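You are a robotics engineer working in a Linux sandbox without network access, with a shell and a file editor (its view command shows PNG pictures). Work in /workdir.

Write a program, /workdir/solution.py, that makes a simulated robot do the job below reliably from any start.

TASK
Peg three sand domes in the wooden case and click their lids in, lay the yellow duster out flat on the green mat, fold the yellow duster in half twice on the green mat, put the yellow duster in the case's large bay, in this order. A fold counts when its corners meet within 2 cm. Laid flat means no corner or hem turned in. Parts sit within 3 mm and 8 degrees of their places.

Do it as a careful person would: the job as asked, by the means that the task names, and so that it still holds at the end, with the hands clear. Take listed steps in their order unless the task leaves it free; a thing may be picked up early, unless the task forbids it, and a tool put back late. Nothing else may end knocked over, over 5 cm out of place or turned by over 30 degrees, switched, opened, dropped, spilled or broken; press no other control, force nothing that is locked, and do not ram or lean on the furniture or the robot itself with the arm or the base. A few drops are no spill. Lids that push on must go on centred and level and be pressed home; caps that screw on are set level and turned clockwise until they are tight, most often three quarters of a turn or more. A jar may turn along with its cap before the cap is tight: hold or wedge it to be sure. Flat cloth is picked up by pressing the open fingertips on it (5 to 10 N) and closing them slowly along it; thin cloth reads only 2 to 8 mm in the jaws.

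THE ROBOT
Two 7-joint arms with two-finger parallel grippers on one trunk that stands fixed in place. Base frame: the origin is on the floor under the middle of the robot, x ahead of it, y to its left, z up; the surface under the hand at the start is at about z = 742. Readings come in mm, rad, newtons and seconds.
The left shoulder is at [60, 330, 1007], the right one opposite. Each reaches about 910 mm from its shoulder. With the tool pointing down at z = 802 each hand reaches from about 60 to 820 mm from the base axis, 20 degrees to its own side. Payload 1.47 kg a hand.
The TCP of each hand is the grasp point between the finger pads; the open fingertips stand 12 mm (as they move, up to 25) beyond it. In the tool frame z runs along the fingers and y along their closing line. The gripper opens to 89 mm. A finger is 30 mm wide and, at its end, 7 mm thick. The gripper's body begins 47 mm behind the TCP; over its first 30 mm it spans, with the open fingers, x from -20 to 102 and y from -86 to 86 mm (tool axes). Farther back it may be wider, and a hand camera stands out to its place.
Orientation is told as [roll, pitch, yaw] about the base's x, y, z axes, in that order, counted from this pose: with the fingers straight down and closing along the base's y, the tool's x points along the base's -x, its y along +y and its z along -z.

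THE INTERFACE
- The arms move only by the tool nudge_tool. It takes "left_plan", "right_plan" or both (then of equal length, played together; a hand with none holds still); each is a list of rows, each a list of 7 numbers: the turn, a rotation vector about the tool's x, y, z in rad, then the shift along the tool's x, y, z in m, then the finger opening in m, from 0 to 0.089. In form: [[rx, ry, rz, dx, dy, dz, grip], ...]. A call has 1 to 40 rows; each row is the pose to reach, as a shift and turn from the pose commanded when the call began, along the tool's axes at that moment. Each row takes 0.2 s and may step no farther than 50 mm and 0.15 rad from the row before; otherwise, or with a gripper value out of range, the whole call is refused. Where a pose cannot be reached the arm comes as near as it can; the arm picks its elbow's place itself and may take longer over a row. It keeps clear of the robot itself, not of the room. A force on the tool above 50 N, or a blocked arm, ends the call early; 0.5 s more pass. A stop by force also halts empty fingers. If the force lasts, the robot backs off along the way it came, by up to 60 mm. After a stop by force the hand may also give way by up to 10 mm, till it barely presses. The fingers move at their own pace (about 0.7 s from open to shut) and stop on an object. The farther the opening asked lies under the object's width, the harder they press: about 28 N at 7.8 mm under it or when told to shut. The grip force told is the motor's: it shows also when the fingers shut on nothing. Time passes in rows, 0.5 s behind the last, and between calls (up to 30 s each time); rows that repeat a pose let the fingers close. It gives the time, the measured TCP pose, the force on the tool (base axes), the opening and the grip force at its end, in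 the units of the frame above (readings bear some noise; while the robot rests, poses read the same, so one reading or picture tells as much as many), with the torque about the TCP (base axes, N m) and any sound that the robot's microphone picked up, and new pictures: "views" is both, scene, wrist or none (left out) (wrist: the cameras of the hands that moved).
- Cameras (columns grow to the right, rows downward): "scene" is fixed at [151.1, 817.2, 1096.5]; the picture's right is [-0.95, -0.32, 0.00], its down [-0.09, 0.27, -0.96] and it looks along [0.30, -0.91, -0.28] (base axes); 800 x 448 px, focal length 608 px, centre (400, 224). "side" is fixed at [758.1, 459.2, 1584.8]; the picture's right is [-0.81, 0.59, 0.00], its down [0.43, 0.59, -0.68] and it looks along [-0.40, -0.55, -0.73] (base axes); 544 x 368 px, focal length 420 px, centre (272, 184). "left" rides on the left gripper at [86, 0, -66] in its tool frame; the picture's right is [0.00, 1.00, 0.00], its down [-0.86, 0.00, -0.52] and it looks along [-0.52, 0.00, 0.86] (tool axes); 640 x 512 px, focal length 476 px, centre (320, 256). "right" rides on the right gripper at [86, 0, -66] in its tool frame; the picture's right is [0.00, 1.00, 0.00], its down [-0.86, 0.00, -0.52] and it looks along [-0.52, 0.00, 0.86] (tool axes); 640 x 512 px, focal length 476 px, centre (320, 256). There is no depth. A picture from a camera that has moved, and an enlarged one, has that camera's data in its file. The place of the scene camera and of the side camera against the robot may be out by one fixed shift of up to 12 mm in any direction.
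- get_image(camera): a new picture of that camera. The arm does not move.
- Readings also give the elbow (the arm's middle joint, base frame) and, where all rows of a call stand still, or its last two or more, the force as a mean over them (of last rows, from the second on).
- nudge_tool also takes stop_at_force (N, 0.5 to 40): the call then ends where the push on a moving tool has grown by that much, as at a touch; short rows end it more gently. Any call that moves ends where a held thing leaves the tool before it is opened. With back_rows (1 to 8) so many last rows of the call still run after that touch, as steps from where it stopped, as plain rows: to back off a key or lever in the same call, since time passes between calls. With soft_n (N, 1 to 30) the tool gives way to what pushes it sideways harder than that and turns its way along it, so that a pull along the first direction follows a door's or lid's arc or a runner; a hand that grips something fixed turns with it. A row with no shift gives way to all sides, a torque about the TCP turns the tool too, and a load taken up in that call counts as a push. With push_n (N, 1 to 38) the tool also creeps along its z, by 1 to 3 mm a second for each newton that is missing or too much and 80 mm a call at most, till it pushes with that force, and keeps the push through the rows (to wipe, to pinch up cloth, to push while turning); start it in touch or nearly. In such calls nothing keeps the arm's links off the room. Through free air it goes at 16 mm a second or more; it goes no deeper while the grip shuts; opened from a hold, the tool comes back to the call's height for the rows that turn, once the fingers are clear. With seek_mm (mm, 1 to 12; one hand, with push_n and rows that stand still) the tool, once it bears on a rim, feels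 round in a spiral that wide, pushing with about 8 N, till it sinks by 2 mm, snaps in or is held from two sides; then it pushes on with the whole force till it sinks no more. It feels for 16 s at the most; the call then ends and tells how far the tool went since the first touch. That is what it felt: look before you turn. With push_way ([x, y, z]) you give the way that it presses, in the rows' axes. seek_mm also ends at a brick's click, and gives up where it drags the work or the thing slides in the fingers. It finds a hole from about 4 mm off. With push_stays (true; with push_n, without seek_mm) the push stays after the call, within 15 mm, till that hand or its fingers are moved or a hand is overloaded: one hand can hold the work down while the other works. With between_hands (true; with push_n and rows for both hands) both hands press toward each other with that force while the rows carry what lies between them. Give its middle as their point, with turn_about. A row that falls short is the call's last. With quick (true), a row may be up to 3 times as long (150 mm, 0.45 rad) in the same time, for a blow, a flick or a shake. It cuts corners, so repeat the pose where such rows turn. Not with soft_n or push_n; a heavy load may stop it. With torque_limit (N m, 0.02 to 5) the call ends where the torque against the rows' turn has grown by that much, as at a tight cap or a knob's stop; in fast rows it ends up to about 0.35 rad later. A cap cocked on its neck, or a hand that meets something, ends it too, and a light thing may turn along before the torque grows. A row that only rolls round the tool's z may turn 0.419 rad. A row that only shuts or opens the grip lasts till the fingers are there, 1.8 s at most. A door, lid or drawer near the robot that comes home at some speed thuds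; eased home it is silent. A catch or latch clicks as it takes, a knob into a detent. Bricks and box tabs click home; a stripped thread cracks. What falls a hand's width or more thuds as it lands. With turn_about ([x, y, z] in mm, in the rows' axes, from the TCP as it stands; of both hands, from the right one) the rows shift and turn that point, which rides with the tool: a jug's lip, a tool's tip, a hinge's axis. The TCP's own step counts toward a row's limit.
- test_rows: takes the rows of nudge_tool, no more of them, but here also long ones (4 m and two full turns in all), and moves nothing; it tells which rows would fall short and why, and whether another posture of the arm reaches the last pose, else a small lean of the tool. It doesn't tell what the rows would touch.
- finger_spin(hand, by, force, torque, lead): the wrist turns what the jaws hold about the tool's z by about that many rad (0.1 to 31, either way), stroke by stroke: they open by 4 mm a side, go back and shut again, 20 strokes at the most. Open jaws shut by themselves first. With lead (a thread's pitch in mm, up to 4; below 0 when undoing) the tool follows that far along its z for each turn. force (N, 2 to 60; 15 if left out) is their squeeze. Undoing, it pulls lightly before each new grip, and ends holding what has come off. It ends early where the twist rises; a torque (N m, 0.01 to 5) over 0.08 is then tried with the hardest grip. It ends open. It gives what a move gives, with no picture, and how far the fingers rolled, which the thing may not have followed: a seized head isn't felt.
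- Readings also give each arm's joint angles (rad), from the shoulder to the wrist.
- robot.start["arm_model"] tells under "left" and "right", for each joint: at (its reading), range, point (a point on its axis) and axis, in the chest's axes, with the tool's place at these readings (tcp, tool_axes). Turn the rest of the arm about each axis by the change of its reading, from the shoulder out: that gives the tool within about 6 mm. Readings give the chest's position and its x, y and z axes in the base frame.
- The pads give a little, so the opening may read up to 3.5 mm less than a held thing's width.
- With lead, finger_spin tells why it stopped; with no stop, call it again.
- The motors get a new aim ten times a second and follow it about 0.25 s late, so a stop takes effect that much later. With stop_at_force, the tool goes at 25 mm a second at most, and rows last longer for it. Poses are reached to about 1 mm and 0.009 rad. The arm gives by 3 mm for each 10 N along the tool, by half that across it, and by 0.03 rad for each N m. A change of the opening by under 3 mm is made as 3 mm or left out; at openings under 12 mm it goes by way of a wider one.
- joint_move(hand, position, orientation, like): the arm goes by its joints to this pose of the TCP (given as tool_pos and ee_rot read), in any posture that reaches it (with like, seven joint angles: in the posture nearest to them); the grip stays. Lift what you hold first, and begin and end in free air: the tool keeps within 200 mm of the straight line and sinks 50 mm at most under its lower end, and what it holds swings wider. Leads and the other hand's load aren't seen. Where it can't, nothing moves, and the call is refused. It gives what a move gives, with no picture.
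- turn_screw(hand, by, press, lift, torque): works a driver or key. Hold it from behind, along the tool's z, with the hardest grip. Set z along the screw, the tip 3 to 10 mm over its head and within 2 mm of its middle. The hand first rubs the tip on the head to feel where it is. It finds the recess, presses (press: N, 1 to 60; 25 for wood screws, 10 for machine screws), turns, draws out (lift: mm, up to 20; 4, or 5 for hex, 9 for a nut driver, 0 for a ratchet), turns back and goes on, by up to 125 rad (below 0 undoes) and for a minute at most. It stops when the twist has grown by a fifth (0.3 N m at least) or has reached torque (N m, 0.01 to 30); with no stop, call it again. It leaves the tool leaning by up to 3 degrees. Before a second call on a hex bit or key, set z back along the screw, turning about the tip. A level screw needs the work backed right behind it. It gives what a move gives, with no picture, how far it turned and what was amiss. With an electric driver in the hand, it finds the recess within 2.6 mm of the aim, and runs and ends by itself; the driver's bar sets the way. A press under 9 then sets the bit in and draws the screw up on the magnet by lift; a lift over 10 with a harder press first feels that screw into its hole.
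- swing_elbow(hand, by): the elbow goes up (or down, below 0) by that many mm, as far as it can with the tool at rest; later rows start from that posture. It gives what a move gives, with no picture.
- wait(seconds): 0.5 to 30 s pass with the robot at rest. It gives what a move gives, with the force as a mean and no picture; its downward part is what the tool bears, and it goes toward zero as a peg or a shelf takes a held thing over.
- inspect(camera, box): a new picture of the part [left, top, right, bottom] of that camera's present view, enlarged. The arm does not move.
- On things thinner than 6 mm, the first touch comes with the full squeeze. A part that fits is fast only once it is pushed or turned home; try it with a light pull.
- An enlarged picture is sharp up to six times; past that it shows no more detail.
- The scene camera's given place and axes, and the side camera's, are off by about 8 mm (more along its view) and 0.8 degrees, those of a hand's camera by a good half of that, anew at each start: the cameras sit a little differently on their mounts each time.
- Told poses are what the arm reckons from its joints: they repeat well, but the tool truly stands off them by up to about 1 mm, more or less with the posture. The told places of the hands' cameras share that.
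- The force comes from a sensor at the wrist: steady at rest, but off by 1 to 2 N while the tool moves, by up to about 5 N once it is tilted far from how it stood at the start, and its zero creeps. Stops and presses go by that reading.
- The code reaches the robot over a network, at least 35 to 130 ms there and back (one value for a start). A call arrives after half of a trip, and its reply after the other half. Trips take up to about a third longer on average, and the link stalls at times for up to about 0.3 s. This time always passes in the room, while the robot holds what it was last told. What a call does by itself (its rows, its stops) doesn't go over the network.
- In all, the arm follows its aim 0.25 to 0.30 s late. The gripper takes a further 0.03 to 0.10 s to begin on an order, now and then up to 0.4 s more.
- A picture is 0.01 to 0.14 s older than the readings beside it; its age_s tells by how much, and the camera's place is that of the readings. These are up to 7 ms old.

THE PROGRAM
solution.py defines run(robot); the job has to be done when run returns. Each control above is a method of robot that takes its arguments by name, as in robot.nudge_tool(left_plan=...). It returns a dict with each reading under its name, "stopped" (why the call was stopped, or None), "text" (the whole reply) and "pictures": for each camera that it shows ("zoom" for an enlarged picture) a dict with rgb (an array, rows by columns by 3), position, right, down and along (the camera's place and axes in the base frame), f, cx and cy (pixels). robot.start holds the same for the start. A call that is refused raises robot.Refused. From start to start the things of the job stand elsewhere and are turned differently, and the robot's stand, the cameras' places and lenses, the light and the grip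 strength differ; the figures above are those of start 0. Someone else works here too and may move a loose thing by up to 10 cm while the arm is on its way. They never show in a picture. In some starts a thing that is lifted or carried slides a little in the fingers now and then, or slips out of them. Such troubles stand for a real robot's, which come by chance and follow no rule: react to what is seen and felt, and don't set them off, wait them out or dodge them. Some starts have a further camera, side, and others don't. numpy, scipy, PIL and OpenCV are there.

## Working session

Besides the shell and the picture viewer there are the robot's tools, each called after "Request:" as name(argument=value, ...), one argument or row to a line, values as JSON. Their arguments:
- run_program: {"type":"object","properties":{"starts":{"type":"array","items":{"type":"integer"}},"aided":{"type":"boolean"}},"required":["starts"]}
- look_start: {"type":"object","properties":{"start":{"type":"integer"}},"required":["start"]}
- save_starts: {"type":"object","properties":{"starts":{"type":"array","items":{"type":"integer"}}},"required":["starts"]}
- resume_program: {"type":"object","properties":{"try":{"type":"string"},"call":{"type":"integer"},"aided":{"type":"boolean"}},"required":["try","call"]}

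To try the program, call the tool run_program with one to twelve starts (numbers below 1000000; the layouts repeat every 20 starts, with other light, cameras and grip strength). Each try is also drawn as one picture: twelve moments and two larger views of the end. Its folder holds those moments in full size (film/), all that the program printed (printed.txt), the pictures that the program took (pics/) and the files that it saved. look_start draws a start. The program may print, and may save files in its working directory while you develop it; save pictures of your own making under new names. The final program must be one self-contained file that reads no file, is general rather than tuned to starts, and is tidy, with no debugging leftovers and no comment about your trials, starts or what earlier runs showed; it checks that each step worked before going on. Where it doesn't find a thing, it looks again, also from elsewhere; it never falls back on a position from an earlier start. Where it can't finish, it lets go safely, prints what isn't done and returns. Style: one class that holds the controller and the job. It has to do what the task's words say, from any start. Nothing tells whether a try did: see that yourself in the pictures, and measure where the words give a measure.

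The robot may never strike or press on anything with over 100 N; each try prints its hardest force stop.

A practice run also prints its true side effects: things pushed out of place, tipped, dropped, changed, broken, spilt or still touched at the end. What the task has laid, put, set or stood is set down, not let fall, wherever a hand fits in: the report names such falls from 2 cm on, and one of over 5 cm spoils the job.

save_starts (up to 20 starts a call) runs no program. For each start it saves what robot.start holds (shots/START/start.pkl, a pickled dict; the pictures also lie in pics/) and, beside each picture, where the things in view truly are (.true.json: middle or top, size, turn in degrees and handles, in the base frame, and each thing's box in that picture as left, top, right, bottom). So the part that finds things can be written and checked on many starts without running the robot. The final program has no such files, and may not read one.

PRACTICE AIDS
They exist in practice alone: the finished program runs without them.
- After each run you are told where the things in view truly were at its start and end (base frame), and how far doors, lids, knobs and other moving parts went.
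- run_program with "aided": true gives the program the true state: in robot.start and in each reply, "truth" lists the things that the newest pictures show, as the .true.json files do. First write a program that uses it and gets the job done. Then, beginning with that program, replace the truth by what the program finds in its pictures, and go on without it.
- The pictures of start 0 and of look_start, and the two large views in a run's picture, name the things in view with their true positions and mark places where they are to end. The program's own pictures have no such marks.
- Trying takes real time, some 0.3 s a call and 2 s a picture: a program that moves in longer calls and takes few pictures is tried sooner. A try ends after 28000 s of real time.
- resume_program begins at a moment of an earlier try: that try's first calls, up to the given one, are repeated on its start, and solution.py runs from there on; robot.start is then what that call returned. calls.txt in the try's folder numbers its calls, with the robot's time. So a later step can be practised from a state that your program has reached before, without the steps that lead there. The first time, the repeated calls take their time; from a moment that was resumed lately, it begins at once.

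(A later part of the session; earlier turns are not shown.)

```bash
cd /workdir; cat src/e_fold.py
```

```text
    # ------------------------------------------------------------------ the duster: folding and stowing

    @staticmethod
    def corner_of(outline, guess, onward, outward, within=(55, 55)):
        """The corner of an outline near guess that points these two ways; None if it has none there."""
        points = (outline - guess) @ np.stack([onward, outward], 1)
        points = points[(abs(points) < within).all(1)]
        if len(points) < 15:
            return None
        back = points[points.sum(1).argmax()] - points
        edges = [points[(back[:, 1 - k] > 2) & (back[:, 1 - k] < 32) & (back[:, k] < 9), k] for k in (0, 1)]
        return guess + np.percentile(edges[0], 80) * onward + np.percentile(edges[1], 80) * outward if min(map(len, edges)) > 3 else None

    def outline_seen(self, hand, name=None):
        """Where a hand's camera sees the duster border on the mat, taking it to lie flat."""
        pic = self.picture(hand, name)
        mask = self.duster_mask(pic)
        if mask is None:
            return np.zeros((0, 2))
        red, _, _ = self.tints(pic)
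        beside_mat = cv2.dilate(((red < 0.15) & (mask == 0)).astype(np.uint8), np.ones((9, 9), np.uint8))
        pixels = np.concatenate(cv2.findContours(mask, cv2.RETR_EXTERNAL, cv2.CHAIN_APPROX_NONE)[0])[:, 0]
        pixels = pixels[(pixels > 1).all(1) & (pixels < np.array(mask.shape[::-1]) - 2).all(1) & (beside_mat[pixels[:, 1], pixels[:, 0]] > 0)]
        return on_plane(pic, pixels, TABLE + 2)[:, :2]

    def hem_of(self, square, way):
        """The side of the duster that faces this way, with each hand's corner of it."""
        k = int(np.argmax((square.corners + np.roll(square.corners, -1, 0)) @ way))
        ends = np.roll(square.corners, -k, 0)[:2]
        inward = perp(unit(ends[1] - ends[0]))
        hem = SimpleNamespace(inward=inward, across=perp(inward) * np.sign(perp(inward) @ [-1, 1]),
                              length=square.sides[1 - k % 2::2].mean(), corners={})
        for h, end in zip(HANDS, sorted(ends, key=lambda end: -end @ hem.across)):
            corner = self.corner_of(square.line, end, -inward, SIGN[h] * hem.across)
            hem.corners[h] = end if corner is None else corner
        hem.breadth = norm(hem.corners['left'] - hem.corners['right'])
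        return hem

    def pose_at(self, hand, point, attitude, opening=0):
        """The pose, or array of poses, with the holding end of the fingertips at point, and no part of them lower."""
        axes, end = axes_of(attitude), self.end[hand]
        rise = PAD / 2 * (abs(axes[..., 2, :1]) + end * axes[..., 2, :1]) + (opening / 2 + 7) * abs(axes[..., 2, 1:2])
        return SimpleNamespace(place=point - axes @ [end * PAD / 2, 0, tip_length(opening)] + UP * rise, attitude=attitude)

    def facing(self, hand, place, way, bias=0.0):
        """The yaw that turns the fingertips' holding ends this way, or the nearest that the wrist allows."""
        easy = self.easy_yaw(hand, place)
        return easy + np.clip(bias + wrap(bearing(-self.end[hand] * way) - easy - bias), -2.75, 2.75)

    def astride(self, hand, corner, into, depth, opening, bias):
        """The most upright pose with a fingertip on either side of a corner, their holding ends lowest."""
        yaw = self.facing(hand, corner, into, bias)
        attitudes = np.c_[np.full(13, yaw), np.outer(np.linspace(0.08, 0.68, 13), self.end[hand] * heading(yaw))]
        places = self.pose_at(hand, at(corner + into * depth, TABLE), attitudes, opening).place
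        lack = self.misfit(hand, places, attitudes)
        k = np.argmin(lack + np.arange(13))
        self.log('astride', hand, np.round(attitudes[k], 2), round(lack[k]))  #dbg
        if lack[k] > 12:
            raise Trouble('a corner is out of reach')
        return SimpleNamespace(place=places[k], attitude=attitudes[k])

    def leanings(self, hand, points, yaw, lean, level=False):
        """The attitudes nearest to a lean in which a hand passes through points, their costs, and the arm at the
        last point. Level, both fingertips stay at one height."""
        leans = np.outer(np.arange(-16, 17) * 0.05, heading(yaw)) if level else LEANS[::2]
        attitudes = np.c_[np.full(len(leans), yaw), leans]
        poses = self.pose_at(hand, np.tile(points, (len(attitudes), 1)), np.repeat(attitudes, len(points), 0))
        lack = self.misfit(hand, poses.place, poses.attitude).reshape(len(attitudes), -1).max(1)
        cost = ((leans - lean) ** 2).sum(1) + lack / 15
        best = np.argsort(cost)[:150]
        return attitudes[best], cost[best], self.arm(hand, poses.place[(best + 1) * len(points) - 1], attitudes[best]).balls

    def stance(self, points, yaws, lean=0.0, level=False):
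        """The poses in which both hands pass through their points, leaning apart as nearly so much as they can,
        clear of each other and the room."""
        across = unit((points['left'][-1] - points['right'][-1])[:2])
        (left, left_cost, a), (right, right_cost, b) = (self.leanings(h, points[h], yaws[h], -SIGN[h] * across * lean, level) for h in HANDS)
        gap = (norm(a[:, None, :, None] - b[None, :, None]) - RADII[:, None] - RADII).min((2, 3))
        cost = left_cost[:, None] + right_cost + np.maximum(18 - gap, 0) / 20
        i, k = np.unravel_index(cost.argmin(), cost.shape)
        self.log('stance cost %.2f gap %.0f' % (cost[i, k], gap[i, k]), np.round([left[i], right[k]], 2).tolist())  #dbg
        if cost[i, k] > 3:
            raise Trouble('the duster is out of reach')
        return {h: [self.pose_at(h, point, attitude) for point in points[h]] for h, attitude in zip(HANDS, (left[i], right[k]))}

    @staticmethod
    def abreast(corners, inward, inset, stations):
        """Both hands' points, inset from two corners, at stations given as (how far inward, how high)."""
        across = unit(corners['left'] - corners['right'])
        return {h: np.array([at(corners[h] - SIGN[h] * across * inset + inward * u, z) for u, z in stations]) for h in HANDS}

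    def carry(self, ways, **options):
        self.play({h: [(pose.place, pose.attitude, None) for pose in way] for h, way in ways.items()}, **options)
        if not all(self.holds(h) for h in ways):
            raise Trouble('the duster slipped')

    def first_fold(self, square):
        """Hangs the duster by its left hem, lays its lower half out to the right and brings that hem back over it,
        aiming at the corners that the hands see there."""
        hem, held, inset, self.end = self.hem_of(square, np.array([0, 1.0])), 16, 50, dict.fromkeys(HANDS, 0)
        spots = {h: self.spot(hem.corners[h] + hem.inward * held - SIGN[h] * hem.across * 30, bearing(hem.inward),
                              -SIGN[h] * hem.across, anchored=True, spread=True) for h in HANDS}
        inward, across = np.array([0, -1.0]), np.array([-1.0, 0])
        origin = np.array([self.near_x + 35, self.left_y - 45])
        start = {'left': origin, 'right': origin - across * hem.breadth}
        half, hang = hem.length / 2, TABLE + hem.length - 60

        def stance(corners, inward, stations, level=False, inset=inset):
            yaws = {h: self.easy_yaw(h, corners[h]) + wrap(bearing(inward) - self.easy_yaw(h, corners[h])) for h in HANDS}
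            return self.stance(self.abreast(corners, inward, inset, stations), yaws, level=level)

        taking = stance(hem.corners, hem.inward, [(held, TABLE)], True, 30)
        legs = [stance(start, inward, stations) for stations in (
            [(-10, hang - 120), (-75, hang + 12)], [(-75, hang + 2), (20, hang - 16), (80, hang - 32)],
            [(145, hang - 75), (half + 30, TABLE + half - 50), (half - 30, TABLE + 0.58 * half)], [(held + 60, TABLE + 48)])]
        if self.mode['film']: self.true_corners('before')  #dbg
        self.pinch(spots, {h: [self.pose_at(h, at(spots[h].xy, TABLE), taking[h][0].attitude, spots[h].opening)]
                           + [leg[h][-1] for leg in legs] for h in HANDS}, tries=1)
        for attempt in range(3):
            for leg, hold in zip(legs, (3, 0, 0, 1)):
                self.carry(leg, step=30, hold=hold)
            goal = {h: self.corner_of(self.outline_seen(h, 'corner'), start[h] + inward * 30, -inward, SIGN[h] * across, (90, 30)) for h in HANDS}
            self.log('corners', np.round(origin), round(hem.breadth), goal)  #dbg
            self.true_corners('look')  #dbg
            if all(corner is not None for corner in goal.values()):
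                line = goal['left'] - goal['right']
                if abs(norm(line) - hem.breadth) < 14 and abs(line @ inward) < 25 and (goal['left'] - origin) @ inward < 60:
                    break
            self.log('RELAY')  #dbg
        else:
            raise Trouble('the lower corners do not lie out')
        inward, inset = perp(unit(line)), inset + (norm(line) - hem.breadth) / 2
        self.carry(stance(goal, inward, [(held + 4, TABLE + 24), (held, TABLE + 18)], True, inset), step=14, hold=1)
        self.say('end', HANDS)  #dbg
        self.true_corners('end')  #dbg
        self.release(spots, -inward)

    def take_corners(self, hem, grips, legs, turn=0.0):
        """Squeezes all layers of a hem's corners up between the fingers, one hand after the other, standing so that
        they can follow these legs and turn outward by so much."""
        self.travel({'right': self.rest_pose('right')}, 860)
        for h in HANDS:
            corner, into = hem.corners[h], unit(hem.inward - SIGN[h] * hem.across)
            for depth, opening in grips:
                pose = self.astride(h, corner, into, depth, opening, -SIGN[h] * turn / 2)
                if h == 'right':
                    self.make_way(pose)
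                self.hover({h: opening}, {h: [pose] + [leg[h][-1] for leg in legs]}, 35)
                seen = self.corner_of(self.outline_seen(h, 'astride'), corner, -hem.inward, SIGN[h] * hem.across, (40, 40))
                self.log('corner', h, depth, opening, np.round(corner), None if seen is None else np.round(seen))  #dbg
                if seen is not None:
                    pose.place, corner = pose.place + at(seen - corner, 0), seen
                self.gather({h: pose}, {h: opening}, {h: at(into, 0) * self.mode['drift']})
                self.true_corners('pinched'); self.zoom(h, self.fingertip(h), 50, 'pinched')  #dbg
                if self.holds(h):
                    break
            else:
                raise Trouble('a corner was missed')

    def make_way(self, pose):
        """Leans the left hand about its fingertips until the right one has room at this pose."""
        tip, away = self.fingertip('left'), unit(self.fingertip('left') - pose.place)[:2]
        for lean in np.arange(0, 0.8, 0.1):
            leant = self.best_pose('left', tip, self.attitude['left'][0], -away * lean, flat=False)
            if self.arms_gap(leant, pose) > 30:
                break
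        self.log('way', round(lean, 1), round(self.arms_gap(leant, pose)))  #dbg
        self.carry({'left': [leant]})

    def set_free(self, hem, stroke):
        """Opens the hands, draws them outward over the corners by stroke, and lifts them."""
        self.say('end', HANDS)  #dbg
        self.true_corners('end')  #dbg
        if self.mode['film']: [self.zoom(h, self.fingertip(h), 60, 'end') for h in HANDS]  #dbg
        self.play({h: [(self.place[h] + UP * 13 * abs(axes_of(self.attitude[h])[2, 1]), None, 26)] for h in HANDS}, hold=3)
        if self.mode['film']: self.true_corners('open')  #dbg
        ways = {h: [self.place[h] + at((SIGN[h] * hem.across - 0.25 * hem.inward) * stroke, z) for z in (0, 45)] for h in HANDS}
        for k, step in enumerate((12, 25)):
            self.play({h: [(*self.free_pose(h, ways[h][k], self.attitude[h]), None)] for h in HANDS}, step=step)
        self.true_corners('freed')  #dbg

    def smooth(self, hem, side, floor, hand='right'):
        """Strokes the loose corners on this side of a hem outward with the shut fingertips, and pats them down."""
        corner, into = hem.corners[side], unit(hem.inward - SIGN[side] * hem.across)
        other = HANDS[hand == 'left']
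        self.end, easy = {hand: 0}, self.easy_yaw(hand, corner)
        points = np.array([at(corner + into * u, floor + z) for u, z in ((80, 28), (55, 13), (35, 8), (12, 7))])
        attitude = self.leanings(hand, points, easy + wrap(bearing(perp(into)) - easy, np.pi), 0.0)[0][0]
        way = [self.pose_at(hand, point, attitude) for point in points]
        self.travel({other: self.rest_pose(other)}, 860)
        self.hover({hand: 0}, {hand: way}, 30)
        self.play({hand: [(pose.place, pose.attitude, None) for pose in way]}, step=14)
        self.say('stroked', [hand])  #dbg
        if self.mode['film']: self.true_corners('stroked'); self.zoom(hand, self.fingertip(hand), 60, 'stroked')  #dbg
        self.shift([hand], 0, push_n=3, hold=4)
        self.say('patted', [hand])  #dbg
        self.lift([hand], 60)
        self.true_corners('smoothed'); self.zoom(hand, at(corner, floor), 60, 'smoothed')  #dbg

    def second_fold(self, square):
        """Lifts the near end over onto the far one, aiming at the corners that the hands see there. The hands lean
        apart and turn outward by half a turn, so that the corners point onward again."""
        hem, far = (self.hem_of(square, np.array([way, 0.0])) for way in (-1, 1))
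        held, self.end = 22, {'left': -1, 'right': 1}
        half, arm = hem.length / 2, hem.length / 2 - held
        route = [(-half - 0.8 * arm, 0.45 * arm, 31, 0.2, 0.45), (-half - 0.35 * arm, 0.8 * arm, 33, 0.45, 0.7),
                 (-half + 0.15 * arm, 0.85 * arm, 38, 0.7, 0.9), (-half + 0.6 * arm, 0.62 * arm, 38, 1, 0.9),
                 (-held - 8, 42, 38, 1, 0.9), (-held, 16, 38, 1, 0.9)]

        def stance(u, height, inset, turned, lean):
            points = self.abreast(far.corners, hem.inward, inset, [(u, TABLE + height)])
            yaws = {h: self.facing(h, points[h][0], heading(bearing(hem.inward) + SIGN[h] * np.pi * (turned - 0.25)),
                                   SIGN[h] * np.pi * (turned - 0.5)) for h in HANDS}
            return self.stance(points, yaws, lean)

        legs = [stance(*station) for station in route]
        self.take_corners(hem, self.mode['grips2'], legs, np.pi)
        self.carry({h: [leg[h][0] for leg in legs[:4]] for h in HANDS}, step=25, hold=1)
        for h in HANDS:
            seen = self.corner_of(self.outline_seen(h, 'corner'), far.corners[h], -far.inward, SIGN[h] * far.across, (40, 35))
            self.log('far', h, np.round(far.corners[h]), seen)  #dbg
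            far.corners[h] = far.corners[h] if seen is None else seen
        for station in route[4:]:
            self.carry(stance(*station), step=14, hold=1)
        self.set_free(far, 45)
        self.smooth(far, 'left', TABLE)

    def slide(self, square, goal):
        """Presses the open fingertips on the folded duster and slides its middle to goal."""
        self.end, easy = {'right': 0}, self.easy_yaw('right', square.centre)
        way = unit(goal - square.centre)
        points = np.array([at(xy + way * 20, TABLE) for xy in (square.centre, goal)])
        attitude = self.leanings('right', points, easy + wrap(bearing(way) - easy, np.pi), 0.0, True)[0][0]
        start, end = (self.pose_at('right', point, attitude, 70) for point in points)
        self.hover({'right': 70}, {'right': [start, end]}, 50)
        self.play({'right': [(start.place + UP * 12, start.attitude, None)]}, step=20)
        self.shift(['right'], 0, push_n=4, hold=4)
        self.say('press', ['right'])  #dbg
        self.shift(['right'], end.place - start.place, step=14, hold=1, push_n=4)
        self.say('slid', ['right'])  #dbg
        self.lift(['right'], 50)

    def stow_by_one(self, square):
        """Hangs the folded duster by its four corners and lays it in the bay from the opposite corner on."""
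        hem, held, self.end = self.hem_of(square, heading(self.case[2])), 30, {'right': -1}
        bay = SimpleNamespace(inward=-heading(self.case[2]), across=perp(heading(self.case[2])), corners={
            'right': placed([BAY_OFFSET + hem.breadth / 2 + 8, -hem.length / 2 - 8], self.case)})
        goal = bay.corners['right']
        into, across, length = unit(hem.inward - hem.across), heading(self.case[2] + 0.75 * np.pi), np.hypot(hem.length, hem.breadth)
        hang = length - held

        def way(corner, ridge, stations):
            points = [at(corner + ridge * u, CASE_FLOOR + z) for u, z in stations]
            return [self.pose_at('right', point, self.leanings('right', point[None], self.facing('right', point, ridge), 0.0)[0][0]) for point in points]

        legs = [way(hem.corners['left'], into, [(held + 25, 75), (held + 80, 160), (held + 120, hang + 55)]),
                way(goal, across, [(length - 45, hang + 60)]), way(goal, across, [(length - 30, hang + 10), (length - 60, hang - 20)]),
                way(goal, across, [(held + 80, hang - 70), (held + 35, 65), (held + 10, 28), (held, 14)])]
        self.true_corners('before')  #dbg
        depth, opening = self.mode['grips4'][0]
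        corner = hem.corners['left']
        pose = self.astride('right', corner, into, depth, opening, 0)
        self.hover({'right': opening}, {'right': [pose] + sum(legs, [])}, 35)
        seen = self.corner_of(self.outline_seen('right', 'astride'), corner, -hem.inward, hem.across, (40, 40))
        pose.place = pose.place + at(seen - corner, 0)
        self.gather({'right': pose}, {'right': opening}, {'right': at(into, 0) * self.mode['drift']})
        self.true_corners('pinched'); self.zoom('right', self.fingertip('right'), 50, 'pinched')  #dbg
        for leg, step in zip(legs, (25, 25, 15, 15)):
            self.carry({'right': leg}, step=step, hold=2)
            if self.mode['film']: self.true_corners('leg'); self.peek(self.fingertip('right') - UP * 60, 150, 'leg')  #dbg
        self.shift(['right'], UP * 3, grip=40, hold=3)
        self.lift(['right'], 50)
        self.true_corners('freed'); self.zoom('right', at(goal, CASE_FLOOR), 70, 'freed')  #dbg
        self.smooth(bay, 'right', CASE_FLOOR)

    def stow(self, square):
        """Hangs the folded duster by its loose corners and lays it in the bay from the divider on."""
        hem, held, inset = self.hem_of(square, np.array([1.0, 0])), 28, self.mode['inset4']
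        self.end = dict(zip(HANDS, self.mode['ends']))
        bay = SimpleNamespace(inward=-heading(self.case[2]), across=perp(heading(self.case[2])), corners={
            h: placed([BAY_OFFSET + hem.length / 2 + 4, SIGN[h] * hem.breadth / 2], self.case) for h in HANDS})
        hang = CASE_FLOOR + hem.length - held

        def stance(side, stations, lean):
            points = self.abreast(side.corners, side.inward, inset, stations)
            return self.stance(points, {h: self.facing(h, points[h][-1], side.inward - SIGN[h] * side.across) for h in HANDS}, lean)

        lean = self.mode['lean4']
        legs = [stance(hem, [(held + 10, TABLE + 55)], lean), stance(hem, [(held + 45, hang - 20), (held + 75, hang + 50)], lean),
                stance(bay, [(hem.length - 15, hang + 50)], lean), stance(bay, [(hem.length - 10, hang + 5), (hem.length - 45, hang - 25)], lean),
                stance(bay, [(held + 45, hang - 65), (held + 10, CASE_FLOOR + 36), (held, CASE_FLOOR + 16)], lean)]
        self.true_corners('before')  #dbg
        self.take_corners(hem, self.mode['grips4'], legs)
        for leg, step in zip(legs, (20, 25, 25, 15, 15)):
            self.carry(leg, step=step, hold=1)
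            self.say('leg', HANDS)  #dbg
            if self.mode['film']: self.true_corners('leg'); self.peek(self.fingertip('right') - UP * 60, 150, 'leg')  #dbg
        self.set_free(bay, 20)
        self.smooth(bay, 'left', CASE_FLOOR, 'left')
```

```bash
cd /workdir; cat src/a_head.py src/a_solid.py src/b_job.py src/b_motion.py
```

```text
"""Pegs three domes in the case, clicks their lids in, then flattens, folds and stows the duster.

Lengths are in mm and angles in rad, in the base frame. A hand's attitude is (yaw, lean x, lean y):
the fingers point from straight down towards (lean x, lean y) by that vector's length.
"""
import itertools
import json, time  #dbg
from types import SimpleNamespace

import cv2
import numpy as np
from PIL import Image  #dbg
from scipy.optimize import least_squares
from scipy.spatial.transform import Rotation

HANDS = ('left', 'right')
SIGN = {'left': 1, 'right': -1}
TABLE = 742.0
DOWN = np.diag([-1.0, 1.0, -1.0])
UP = np.array([0.0, 0.0, 1.0])
CAMERA, CAMERA_TILT = np.array([86.0, 0.0, -66.0]), 0.544
FINGERTIP = np.array([0.0, 0.0, 25.0])
PAD = 29.0
UPPER_ARM, FOREARM = 297.7, 351.2
# Balls that enclose a hand (tool axes), and the radii of those along its arm from the wrist back.
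HAND_BALLS = np.array([[0, 0, 5, 22], [0, 0, -60, 48], [80, 0, -70, 34], [0, 0, -125, 48], [0, 0, -190, 50],
                       [0, 0, -247, 62]], float)
RADII = np.r_[HAND_BALLS[:, 3], 75, 60, 65, 90, 65]
HAND_EDGES = np.array([[102, 28, -47], [102, -28, -47], [104, 0, -80], [-20, 62, -47], [-20, -62, -47],
                       [20, 62, -47], [20, -62, -47], [-45, 0, -95]], float)
# Points on a finger: across it, outward from its pad, and back from its tip.
FINGER = np.array([(x, y, z) for x in np.linspace(-14.5, 14.5, 7) for y, z in (
    (0, 0), (3.5, 0), (7, 0), (7, 4), (7, 8), (7, 12), (12, 17), (12, 21), (20, 26), (20, 34), (20, 45),
    (0, 6), (0, 12), (0, 18), (0, 24))])
LEANS = np.array([v for v in itertools.product(np.arange(-20, 21) * 0.05, repeat=2) if np.hypot(*v) < 1.03])

GRID = 50.0
CASE_HALF, BOARD_HALF = np.array([152.0, 115.0]), np.array([100.0, 55.0])
CASE_FLOOR, CASE_TOP, BOARD_TOP, PEG_TOP = TABLE + 6, TABLE + 24, TABLE + 8, TABLE + 13.3
BAY_OFFSET, BAY_HALF, PEG_OFFSET, PEG_BAY_HALF = 37.0, 109.0, -112.2, 33.8
PEG_ROW = (-68.5, 0.0, 68.5)
DUSTER = np.array([312.0, 330.0])
SIDE = DUSTER.mean()


class Trouble(Exception):
    """A step did not go as planned."""


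def unit(v):
    v = np.asarray(v, float)
    return v / np.maximum(np.linalg.norm(v, axis=-1, keepdims=True), 1e-9)


def norm(v):
    return np.linalg.norm(v, axis=-1)


def wrap(angle, period=2 * np.pi):
    return (angle + period / 2) % period - period / 2


def heading(angle):
    return np.array([np.cos(angle), np.sin(angle)])


def bearing(v):
    return np.arctan2(v[..., 1], v[..., 0])


def perp(v):
    return np.array([-v[1], v[0]])


def cross(a, b):
    return a[..., 0] * b[..., 1] - a[..., 1] * b[..., 0]


def at(xy, z):
    return np.array([xy[0], xy[1], z], float)


def local(xy, pose):
    """Places in the axes of a pose (x, y, angle) on the table."""
    ahead = heading(pose[2])
    return (np.asarray(xy)[..., :2] - pose[:2]) @ np.stack([ahead, perp(ahead)], 1)


def placed(xy, pose):
    ahead = heading(pose[2])
    return pose[:2] + np.asarray(xy) @ np.stack([ahead, perp(ahead)])


def outside(*beyond):
    """The distance from a block, given how far a point lies beyond each pair of its faces; negative within."""
    beyond = np.stack(np.broadcast_arrays(*beyond), -1)
    return norm(np.maximum(beyond, 0)) + np.minimum(beyond.max(-1), 0)


def tip_length(opening):
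    """How far the fingertips stand beyond the TCP."""
    return FINGERTIP[2] - 13 * (opening / 89) ** 2.5


def finger_points(opening):
    return np.concatenate([FINGER * [1, side, -1] + [0, side * opening / 2, tip_length(opening)] for side in (1, -1)])


def axes_of(attitude):
    """The tool's axes (columns) for one attitude or an array of them."""
    o = np.asarray(attitude, float)
    zero = np.zeros_like(o[..., 0])
    lean = Rotation.from_rotvec(np.stack([o[..., 2], -o[..., 1], zero], -1))
    return (lean * Rotation.from_rotvec(np.stack([zero, zero, o[..., 0]], -1))).as_matrix() @ DOWN


def attitude_of(axes, yaw_near):
    lean = unit(axes[:2, 2]) * np.arccos(np.clip(-axes[2, 2], -1, 1))
    upright = Rotation.from_rotvec([-lean[1], lean[0], 0]).as_matrix() @ axes
    return np.array([yaw_near + wrap(bearing(-upright[:2, 0]) - yaw_near), *lean])


def angle_between(axes_a, axes_b):
    return Rotation.from_matrix(axes_a.T @ axes_b).magnitude()


def project(pic, points):
    d = np.asarray(points, float) - pic['position']
    depth = np.maximum(d @ pic['along'], 1e-3)
    return np.stack([pic['cx'] + pic['f'] * (d @ pic['right']) / depth,
                     pic['cy'] + pic['f'] * (d @ pic['down']) / depth], -1)


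def rays(pic, pixels):
    uv = np.asarray(pixels, float)
    return pic['along'] + ((uv[..., :1] - pic['cx']) * pic['right'] + (uv[..., 1:] - pic['cy']) * pic['down']) / pic['f']


def on_plane(pic, pixels, z):
    d = rays(pic, pixels)
    return pic['position'] + d * (z - pic['position'][2]) / d[..., 2:]


def sphere_points(count):
    k = np.arange(count) + 0.5
    z = 1 - 2 * k / count
    return np.c_[np.sqrt(1 - z * z)[:, None] * heading(2.39996 * k).T, z]


def turned(kind, parts, rings, step, **handling):
    """A turned thing: convex parts as (radius, height) from its middle, its creases, and the spacing of the points
    that stand for its edges. For handling: its width in the jaws, their opening round it, how far below its middle
    the fingertips may go (best first), how far the hand may lean to put it in, and the height of its middle once
    it is in its place."""
    return SimpleNamespace(kind=kind, parts=[np.array(p, float) for p in parts], rings=rings, step=step, outlines={},
                           radius=max(r for p in parts for r, _ in p), foot=-parts[0][0][1], **handling)


LID = turned('lid', [[(5.6, -6.75), (5.6, -0.25)], [(7.3, -0.25), (7.3, 0.3)], [(6.1, 0.3), (6.1, 1.6), (5.7, 2.4), (4.2, 3.1)]],
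             [(5.6, -6.75), (7.3, -0.25), (7.3, 0.3), (6.1, 0.3)], 0.8,
             width=14.4, opening=22, depths=(3.7,), slant=0.23, seat=CASE_FLOOR + 36.3)
DOME = turned('dome', [[(22.6, -18), (22.4, -17), (20.5, -13.5)],
                       [(20.5, -13.5), (20.5, -3), (20.3, 1), (19.6, 5), (18.3, 9), (15.8, 13), (12.2, 16), (9, 18)]],
              [(8.3, 18), (6.35, 18)], 1.8, width=40.8, opening=52, depths=(9, 7, 5), slant=0.55, seat=CASE_FLOOR + 18)
PEG = turned('peg', [[(12.2, -7), (12.2, -0.6), (11.6, 0)]], [(11.6, 0)], 1.5)
AXES = sphere_points(360)
LID_HANDLE = 6.4


class Job:
    """The controller of both arms and the job that it does."""

    def __init__(self, robot):
        self.robot = robot
        self.reply = robot.start
        model = self.reply['arm_model']
        self.shoulder = {h: np.add(self.reply['chest position'], model[h]['point'][0]) for h in HANDS}
        self.sense = {h: np.sign(model[h]['axis'][0][2]) for h in HANDS}
        self.links = {h: SimpleNamespace(**{k: np.array(v, float) for k, v in model[h].items()}) for h in HANDS}
        self.place, self.attitude, self.grip = {}, {}, {}
        for h in HANDS:
            self.sync(h, rewind=True)
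            self.grip[h] = 0.0 if self.read(h, 'finger_force') > 3 else min(89.0, float(self.read(h, 'width')))
        self.wall = self.shoulder['right'][1] - 160
        self.mounts, self.lenses = {h: np.zeros(6) for h in HANDS}, {}
        self.mat, self.near_x, self.left_y, self.case, self.board = None, None, None, None, None
        self.free, self.loose, self.mistaken, self.held = None, {}, [], None
        self.pegged, self.lidded = [None] * 3, [None] * 3
        self.snaps, self.board_pushes = 0, 0
        self.random = np.random.default_rng(0)
        self.truth, self.shots, self.t0, self.mode = robot.start.get('truth'), 0, time.time(), {}  #dbg

    # ------------------------------------------------------------------ the arms' geometry

    def read(self, hand, name):
        return np.array(self.reply[f'{hand}_{name}'], float)

    def easy_yaw(self, hand, place):
        """The yaw that leaves the last joint in the middle of its range."""
        return bearing(np.asarray(place)[:2] - self.shoulder[hand][:2]) - np.pi

    def arm(self, hand, places, attitudes):
        """Where the arm lies for an array of tool poses, with its elbow up."""
        shoulder, axes = self.shoulder[hand], axes_of(attitudes)
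        z = axes[..., 2]
        hand_balls = places[:, None] + HAND_BALLS[:, :3] @ axes.transpose(0, 2, 1)
        flange = hand_balls[:, -1]
        offset = unit((flange - shoulder) * [1, 1, 0])
        for _ in range(3):
            offset = unit(offset - z * (offset * z).sum(1, keepdims=True))
            wrist = flange - 76 * offset
            span, out = norm(wrist - shoulder), unit((wrist - shoulder) * [1, 1, 0])
            rise = np.arcsin((wrist - shoulder)[:, 2] / span) + np.arccos(
                np.clip((UPPER_ARM ** 2 + span ** 2 - FOREARM ** 2) / (2 * UPPER_ARM * span), -1, 1))
            elbow = shoulder + UPPER_ARM * (out * np.cos(rise)[:, None] + UP * np.sin(rise)[:, None])
            dip = np.arctan2((wrist - elbow)[:, 2], ((wrist - elbow) * out).sum(1)) - 0.222
            forearm = out * np.cos(dip)[:, None] + UP * np.sin(dip)[:, None]
            bend = np.arctan2((z * out).sum(1) * np.sin(dip) - z[:, 2] * np.cos(dip), (z * forearm).sum(1))
            offset = np.where(bend[:, None] > 0.15, forearm, out)
        offset = unit(flange - wrist)
        guess = bearing(places - shoulder) - np.pi - attitudes[:, 0]
        roll = guess + wrap(np.arctan2(-(offset * axes[..., 1]).sum(1), (offset * axes[..., 0]).sum(1)) - guess)
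        links = [wrist, (2 * wrist + elbow) / 3, (wrist + 2 * elbow) / 3, elbow, (elbow + shoulder) / 2]
        return SimpleNamespace(axes=axes, balls=np.concatenate([hand_balls, np.stack(links, 1)], 1), wrist=wrist,
                               elbow=elbow, out=out, span=span, bend=bend, roll=roll)

    def wall_shortfall(self, hand, arm):
        """By how much the arm comes too near the wall beside the table."""
        ahead = ((arm.elbow - self.shoulder[hand]) * arm.out).sum(1)
        swung = self.shoulder[hand][1] + 0.6 * np.minimum(ahead - 52, 0) + 52 * arm.out[:, 1]
        nearest = np.min([(arm.balls[:, :6, 1] - RADII[:6]).min(1) - 25, arm.wrist[:, 1] - 152,
                          np.minimum(arm.elbow[:, 1], swung) - 152], 0)
        return np.maximum(self.wall - nearest, 0)

    def misfit(self, hand, places, attitudes, nearest=190):
        """Zero for tool poses that the arm reaches clear of the room, with its wrist no nearer than that to its
        shoulder; else about the mm that it lacks."""
        arm = self.arm(hand, places, attitudes)
        edges = places[:, None] + HAND_EDGES @ arm.axes.transpose(0, 2, 1)
        lacks = [arm.span - 625, nearest - arm.span, 100 * (0.25 - arm.bend), 100 * (abs(arm.roll) - 2.8),
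                 (self.ground(edges, 15) + 8 - edges[..., 2]).max(1),
                 (self.ground(arm.balls[:, 3:7], 40) + 8 + RADII[3:7] - arm.balls[:, 3:7, 2]).max(1)]
        return np.maximum(lacks, 0).sum(0) + self.wall_shortfall(hand, arm)

    def ground(self, xy, margin):
        """The height of what stands at these places: the mat, the case's rim, its large bay or its domes."""
        if self.case is None:
            return np.full(xy.shape[:-1], TABLE)
        xy = local(xy, self.case)
        blocks = [((PEG_OFFSET, 0), np.array([21, 91]) + margin), ((BAY_OFFSET, 0), BAY_HALF - margin), (0, CASE_HALF + margin)]
        return np.select([(abs(xy - middle) < half).all(-1) for middle, half in blocks], [792.0, CASE_FLOOR, CASE_TOP], TABLE)

    def best_pose(self, hand, tip, yaw, lean=(0, 0), leans=LEANS, flat=True):
        """The pose that fits and leans most nearly as asked, with the fingertips (flat: their lowest edge) at tip."""
        for options in (np.array([lean], float), leans):
            attitudes = np.c_[np.full(len(options), yaw), options]
            axes = axes_of(attitudes)
            places = tip - axes @ FINGERTIP + flat * UP * (15 * abs(axes[:, 2, :1]) + 5 * abs(axes[:, 2, 1:2]))
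            lack = self.misfit(hand, places, attitudes)
            cost = norm(options - lean) + 0.1 * lack
            k = np.argmin(cost)
            if lack[k] == 0:
                break
        return SimpleNamespace(place=places[k], attitude=attitudes[k], lack=lack[k], cost=cost[k])

    def arms_gap(self, left, right):
        a, b = (self.arm(h, p.place[None], p.attitude[None]).balls[0] for h, p in zip(HANDS, (left, right)))
        return (norm(a[:, None] - b) - RADII[:, None] - RADII).min()

    def chain(self, hand, joints):
        """The TCP, the tool's axes, the elbow and the Jacobian for an array of joint angles."""
        links = self.links[hand]
        turn, shift = np.tile(np.eye(3), (len(joints), 1, 1)), self.shoulder[hand] - links.point[0]
        points, axes = [], []
        for point, axis, change in zip(links.point, unit(links.axis), (joints - links.at).T):
            points.append(turn @ point + shift)
            axes.append(turn @ axis)
            turn = turn @ Rotation.from_rotvec(np.outer(change, axis)).as_matrix()
            shift = points[-1] - turn @ point
        tcp = turn @ links.tcp + shift
        jacobian = np.concatenate([np.cross(axes, tcp - points) / 1000, axes], 2).transpose(1, 2, 0)
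        return tcp, turn @ links.tool_axes.T, points[3], jacobian

    def reach(self, hand, joints, place, axes):
        """The joint angles and the elbow with which an arm reaches a pose nearby; like the arm, it changes them least."""
        for _ in range(2):
            tcp, tool, elbow, jacobian = self.chain(hand, joints)
            error = np.c_[(place - tcp) / 1000, Rotation.from_matrix(axes @ tool.transpose(0, 2, 1)).as_rotvec()]
            inverse = jacobian.transpose(0, 2, 1) @ np.linalg.inv(jacobian @ jacobian.transpose(0, 2, 1) + 1e-5 * np.eye(6))
            joints = joints + (inverse @ error[..., None])[..., 0]
        return joints, elbow

    def elbow_room(self, hand, joints, way):
        """How far each of these postures keeps the elbow off the wall and high up, and the joints off their limits,
        while the hand follows the way."""
        room, (low, high) = np.full(len(joints), np.inf), self.links[hand].range.T
        for (a, u), (b, v) in zip([(self.place[hand], self.attitude[hand])] + way, way):
            for s in np.linspace(0, 1, 2 + int(norm(b - a) / 30 + norm(v - u) / 0.15))[1:]:
                joints, elbow = self.reach(hand, joints, a + s * (b - a), axes_of(u + s * (v - u)))
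                room = np.min([room, elbow[:, 1] - self.wall - 140, elbow[:, 2] - TABLE - 220, abs(elbow[:, 1]) - 60,
                               15 + 100 * np.minimum(joints - low, high - joints).min(1)], 0)
        return room

    # ------------------------------------------------------------------ motion

    def mind_elbow(self, hand, way):
        """Swivels an arm about its resting hand where the posture that it has leaves too little room on that way."""
        place, axes = self.place[hand], axes_of(self.attitude[hand])
        postures = [self.read(hand, 'joint angles')[None]]
        if self.elbow_room(hand, postures[0], way)[0] > 18:
            return
        for sign in (1, -1):
            onward = sign * np.eye(7)[0]
            for _ in range(12):
                free = np.linalg.svd(self.chain(hand, postures[-1])[3][0])[2][-1]
                onward = free * np.sign(free @ onward)
                postures.append(self.reach(hand, postures[-1] + 0.2 * onward, place, axes)[0])
            postures.reverse()
        postures = np.concatenate(postures)
        room = self.elbow_room(hand, postures, way)
        room = np.minimum(room[1:-1], (room[:-2] + room[2:]) / 2)
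        steps = int(np.argmax(np.minimum(room, 35) - 0.7 * abs(np.arange(-11, 12)))) - 11
        self.log('elbow', hand, steps, np.round(room[[11, 11 + steps]]))  #dbg
        for k in np.linspace(0, steps, 1 + (abs(steps) + 2) // 3)[1:]:
            self.move_joints(hand, place, axes, postures[12 + round(k)])
        if steps: self.log('   joints off', np.round(self.read(hand, 'joint angles') - postures[12 + steps], 2).tolist())  #dbg

    def sync(self, hand, rewind=False):
        """Takes the measured pose for the commanded one; with rewind, the yaw's whole turns come from the joints."""
        self.place[hand] = self.read(hand, 'tool_pos')
        if rewind:
            yaw = self.easy_yaw(hand, self.place[hand]) - self.sense[hand] * self.read(hand, 'joint angles')[6]
        else:
            yaw = self.attitude[hand][0]
        self.attitude[hand] = attitude_of(self.tool_axes(hand), yaw)

    def tool_axes(self, hand):
        return Rotation.from_euler('xyz', self.read(hand, 'ee_rot')).as_matrix() @ DOWN

    def fingertip(self, hand):
        return self.place[hand] + axes_of(self.attitude[hand]) @ FINGERTIP

    def play(self, ways, step=45.0, hold=0, **options):
        """Takes the hands through their waypoints (place, attitude, opening; None keeps a value) together."""
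        turn = 0.13
        if options.get('quick'):
            step, turn = 90.0, 0.33
        now = {h: (self.place[h], self.attitude[h], self.grip[h]) for h in ways}
        poses = {h: [] for h in ways}
        for points in zip(*ways.values()):
            goal = {h: [old if new is None else np.array(new, float) for old, new in zip(now[h], point)]
                    for h, point in zip(ways, points)}
            rows = max(1, *(int(np.ceil(max(norm(goal[h][0] - now[h][0]) / step,
                                            1.08 * norm(goal[h][1] - now[h][1]) / turn))) for h in ways))
            for h, s in itertools.product(ways, np.arange(1, rows + 1) / rows):
                poses[h].append((now[h][0] + s * (goal[h][0] - now[h][0]), now[h][1] + s * (goal[h][1] - now[h][1]),
                                 float(goal[h][2])))
            now = goal
        for h in ways:
            poses[h] += poses[h][-1:] * hold
        for first in range(0, max(map(len, poses.values())), 40):
            self.nudge({h: poses[h][first:first + 40] for h in ways}, options)
            if self.reply['stopped']:
                if 'stop_at_force' in options:
                    return
                raise Trouble(self.reply['stopped'])

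    def nudge(self, poses, options):
        plans = {}
        for h, rows in poses.items():
            back = axes_of(self.attitude[h]).T
            plans[h + '_plan'] = [[*map(float, Rotation.from_matrix(back @ axes_of(o)).as_rotvec()),
                                   *map(float, back @ (p - self.place[h]) / 1000), g / 1000] for p, o, g in rows]
        self.reply = self.robot.nudge_tool(**plans, **options)
        self.watch()  #dbg
        self.snaps += any(line.startswith('heard') and 'snap' in line for line in self.reply['text'].split('\n'))
        worst = 0
        for h, rows in poses.items():
            self.place[h], self.attitude[h], self.grip[h] = rows[-1]
            off = norm(self.place[h] - self.read(h, 'tool_pos'))
            turned = angle_between(axes_of(self.attitude[h]), self.tool_axes(h))
            felt = self.reply['stopped'] or 'push_n' in options
            if felt or off > 1.5 or turned > 0.02:
                if not felt and (off > 6 or turned > 0.03): self.log('short', h, round(off, 1), round(turned, 3), self.notes())  #dbg
                self.sync(h)
            else:
                self.place[h] = 0.65 * self.place[h] + 0.35 * self.read(h, 'tool_pos')
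            worst = max(worst, 0 if felt else off + 100 * turned)
        if worst > 30:
            raise Trouble('a hand fell short of its aim')

    def shift(self, hands, by, grip=None, **options):
        self.play({h: [(self.place[h] + by, None, grip)] for h in hands}, **options)

    def free_pose(self, hand, place, attitude):
        """The pose, or one near it that fits: leant about the fingertips, and moved off the wall if need be."""
        pose = self.best_pose(hand, place + axes_of(attitude) @ FINGERTIP, attitude[0], attitude[1:], flat=False)
        aside = self.wall_shortfall(hand, self.arm(hand, pose.place[None], pose.attitude[None]))[0]
        return pose.place + [aside, aside, 0], pose.attitude

    def travel(self, goals, height=0.0):
        """Brings hands to (place, attitude, opening) through free air, no lower than height on the way."""
        ways = {}
        for h, (place, attitude, grip) in goals.items():
            start, end = (at(p, max(p[2], height)) for p in (self.place[h], place))
            ways[h] = [(*self.free_pose(h, start + s * (end - start), self.attitude[h] + s * (attitude - self.attitude[h])),
                        grip if s else None) for s in np.linspace(0, 1, 5)] + [(place, attitude, grip)]
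        if all(place[2] >= height for place, _, _ in goals.values()):
            ways = {h: way[:-2] + way[-1:] for h, way in ways.items()}
        if all(self.place[h][2] >= height for h in goals):
            ways = {h: way[1:] for h, way in ways.items()}
        for h, way in ways.items():
            self.mind_elbow(h, [pose[:2] for pose in way])
        self.play(ways, quick=True, hold=1)

    def move_joints(self, hand, place, axes, like):
        self.reply = self.robot.joint_move(hand=hand, position=place.tolist(), like=[float(q) for q in like],
                                           orientation=Rotation.from_matrix(axes @ DOWN).as_euler('xyz').tolist())
        self.watch()  #dbg
        self.sync(hand, rewind=True)
        if self.reply['stopped']:
            raise Trouble(self.reply['stopped'])

    def posture(self, hand, place, attitude):
        """Goes to a pose by the joints, ending with the elbow up and the shoulder half turned."""
        arm = self.arm(hand, place[None], attitude[None])
        way, sense = bearing(arm.out[0]), self.sense[hand]
        first = 0.5 * way + 0.1 if hand == 'right' else way
        self.move_joints(hand, place, axes_of(attitude), [sense * first, 0, sense * (way - first), 2, 0, 1.2, sense * arm.roll[0]])

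    def tidy_arm(self, hand):
        """Brings an elbow that has strayed sideways or down back up."""
        place, attitude = self.place[hand], self.attitude[hand]
        strayed = norm(self.read(hand, 'elbow') - self.arm(hand, place[None], attitude[None]).elbow[0])
        if strayed > 90 or abs(self.read(hand, 'joint angles')[0]) > 1.4:
            self.posture(hand, place, attitude)

    def open_wide(self, hand):
        if self.read(hand, 'width') < 87:
            self.shift([hand], 0, grip=89, hold=2)

    def view_pose(self, hand, aim, distance, yaw, tilt=0.0):
        """The pose that fits and has the camera look at aim from that far, as nearly as it can from straight above
        (or tilted by so much, with the tool more upright)."""
        lean = (tilt - CAMERA_TILT) * heading(yaw)
        attitudes = np.c_[np.full(len(LEANS) + 1, yaw), np.r_[[lean], LEANS]]
        axes = axes_of(attitudes)
        places = aim - axes @ (CAMERA + distance * np.array([-np.sin(CAMERA_TILT), 0, np.cos(CAMERA_TILT)]))
        k = np.argmin(norm(attitudes[:, 1:] - lean) + 0.1 * self.misfit(hand, places, attitudes))
        return places[k], attitudes[k]
```

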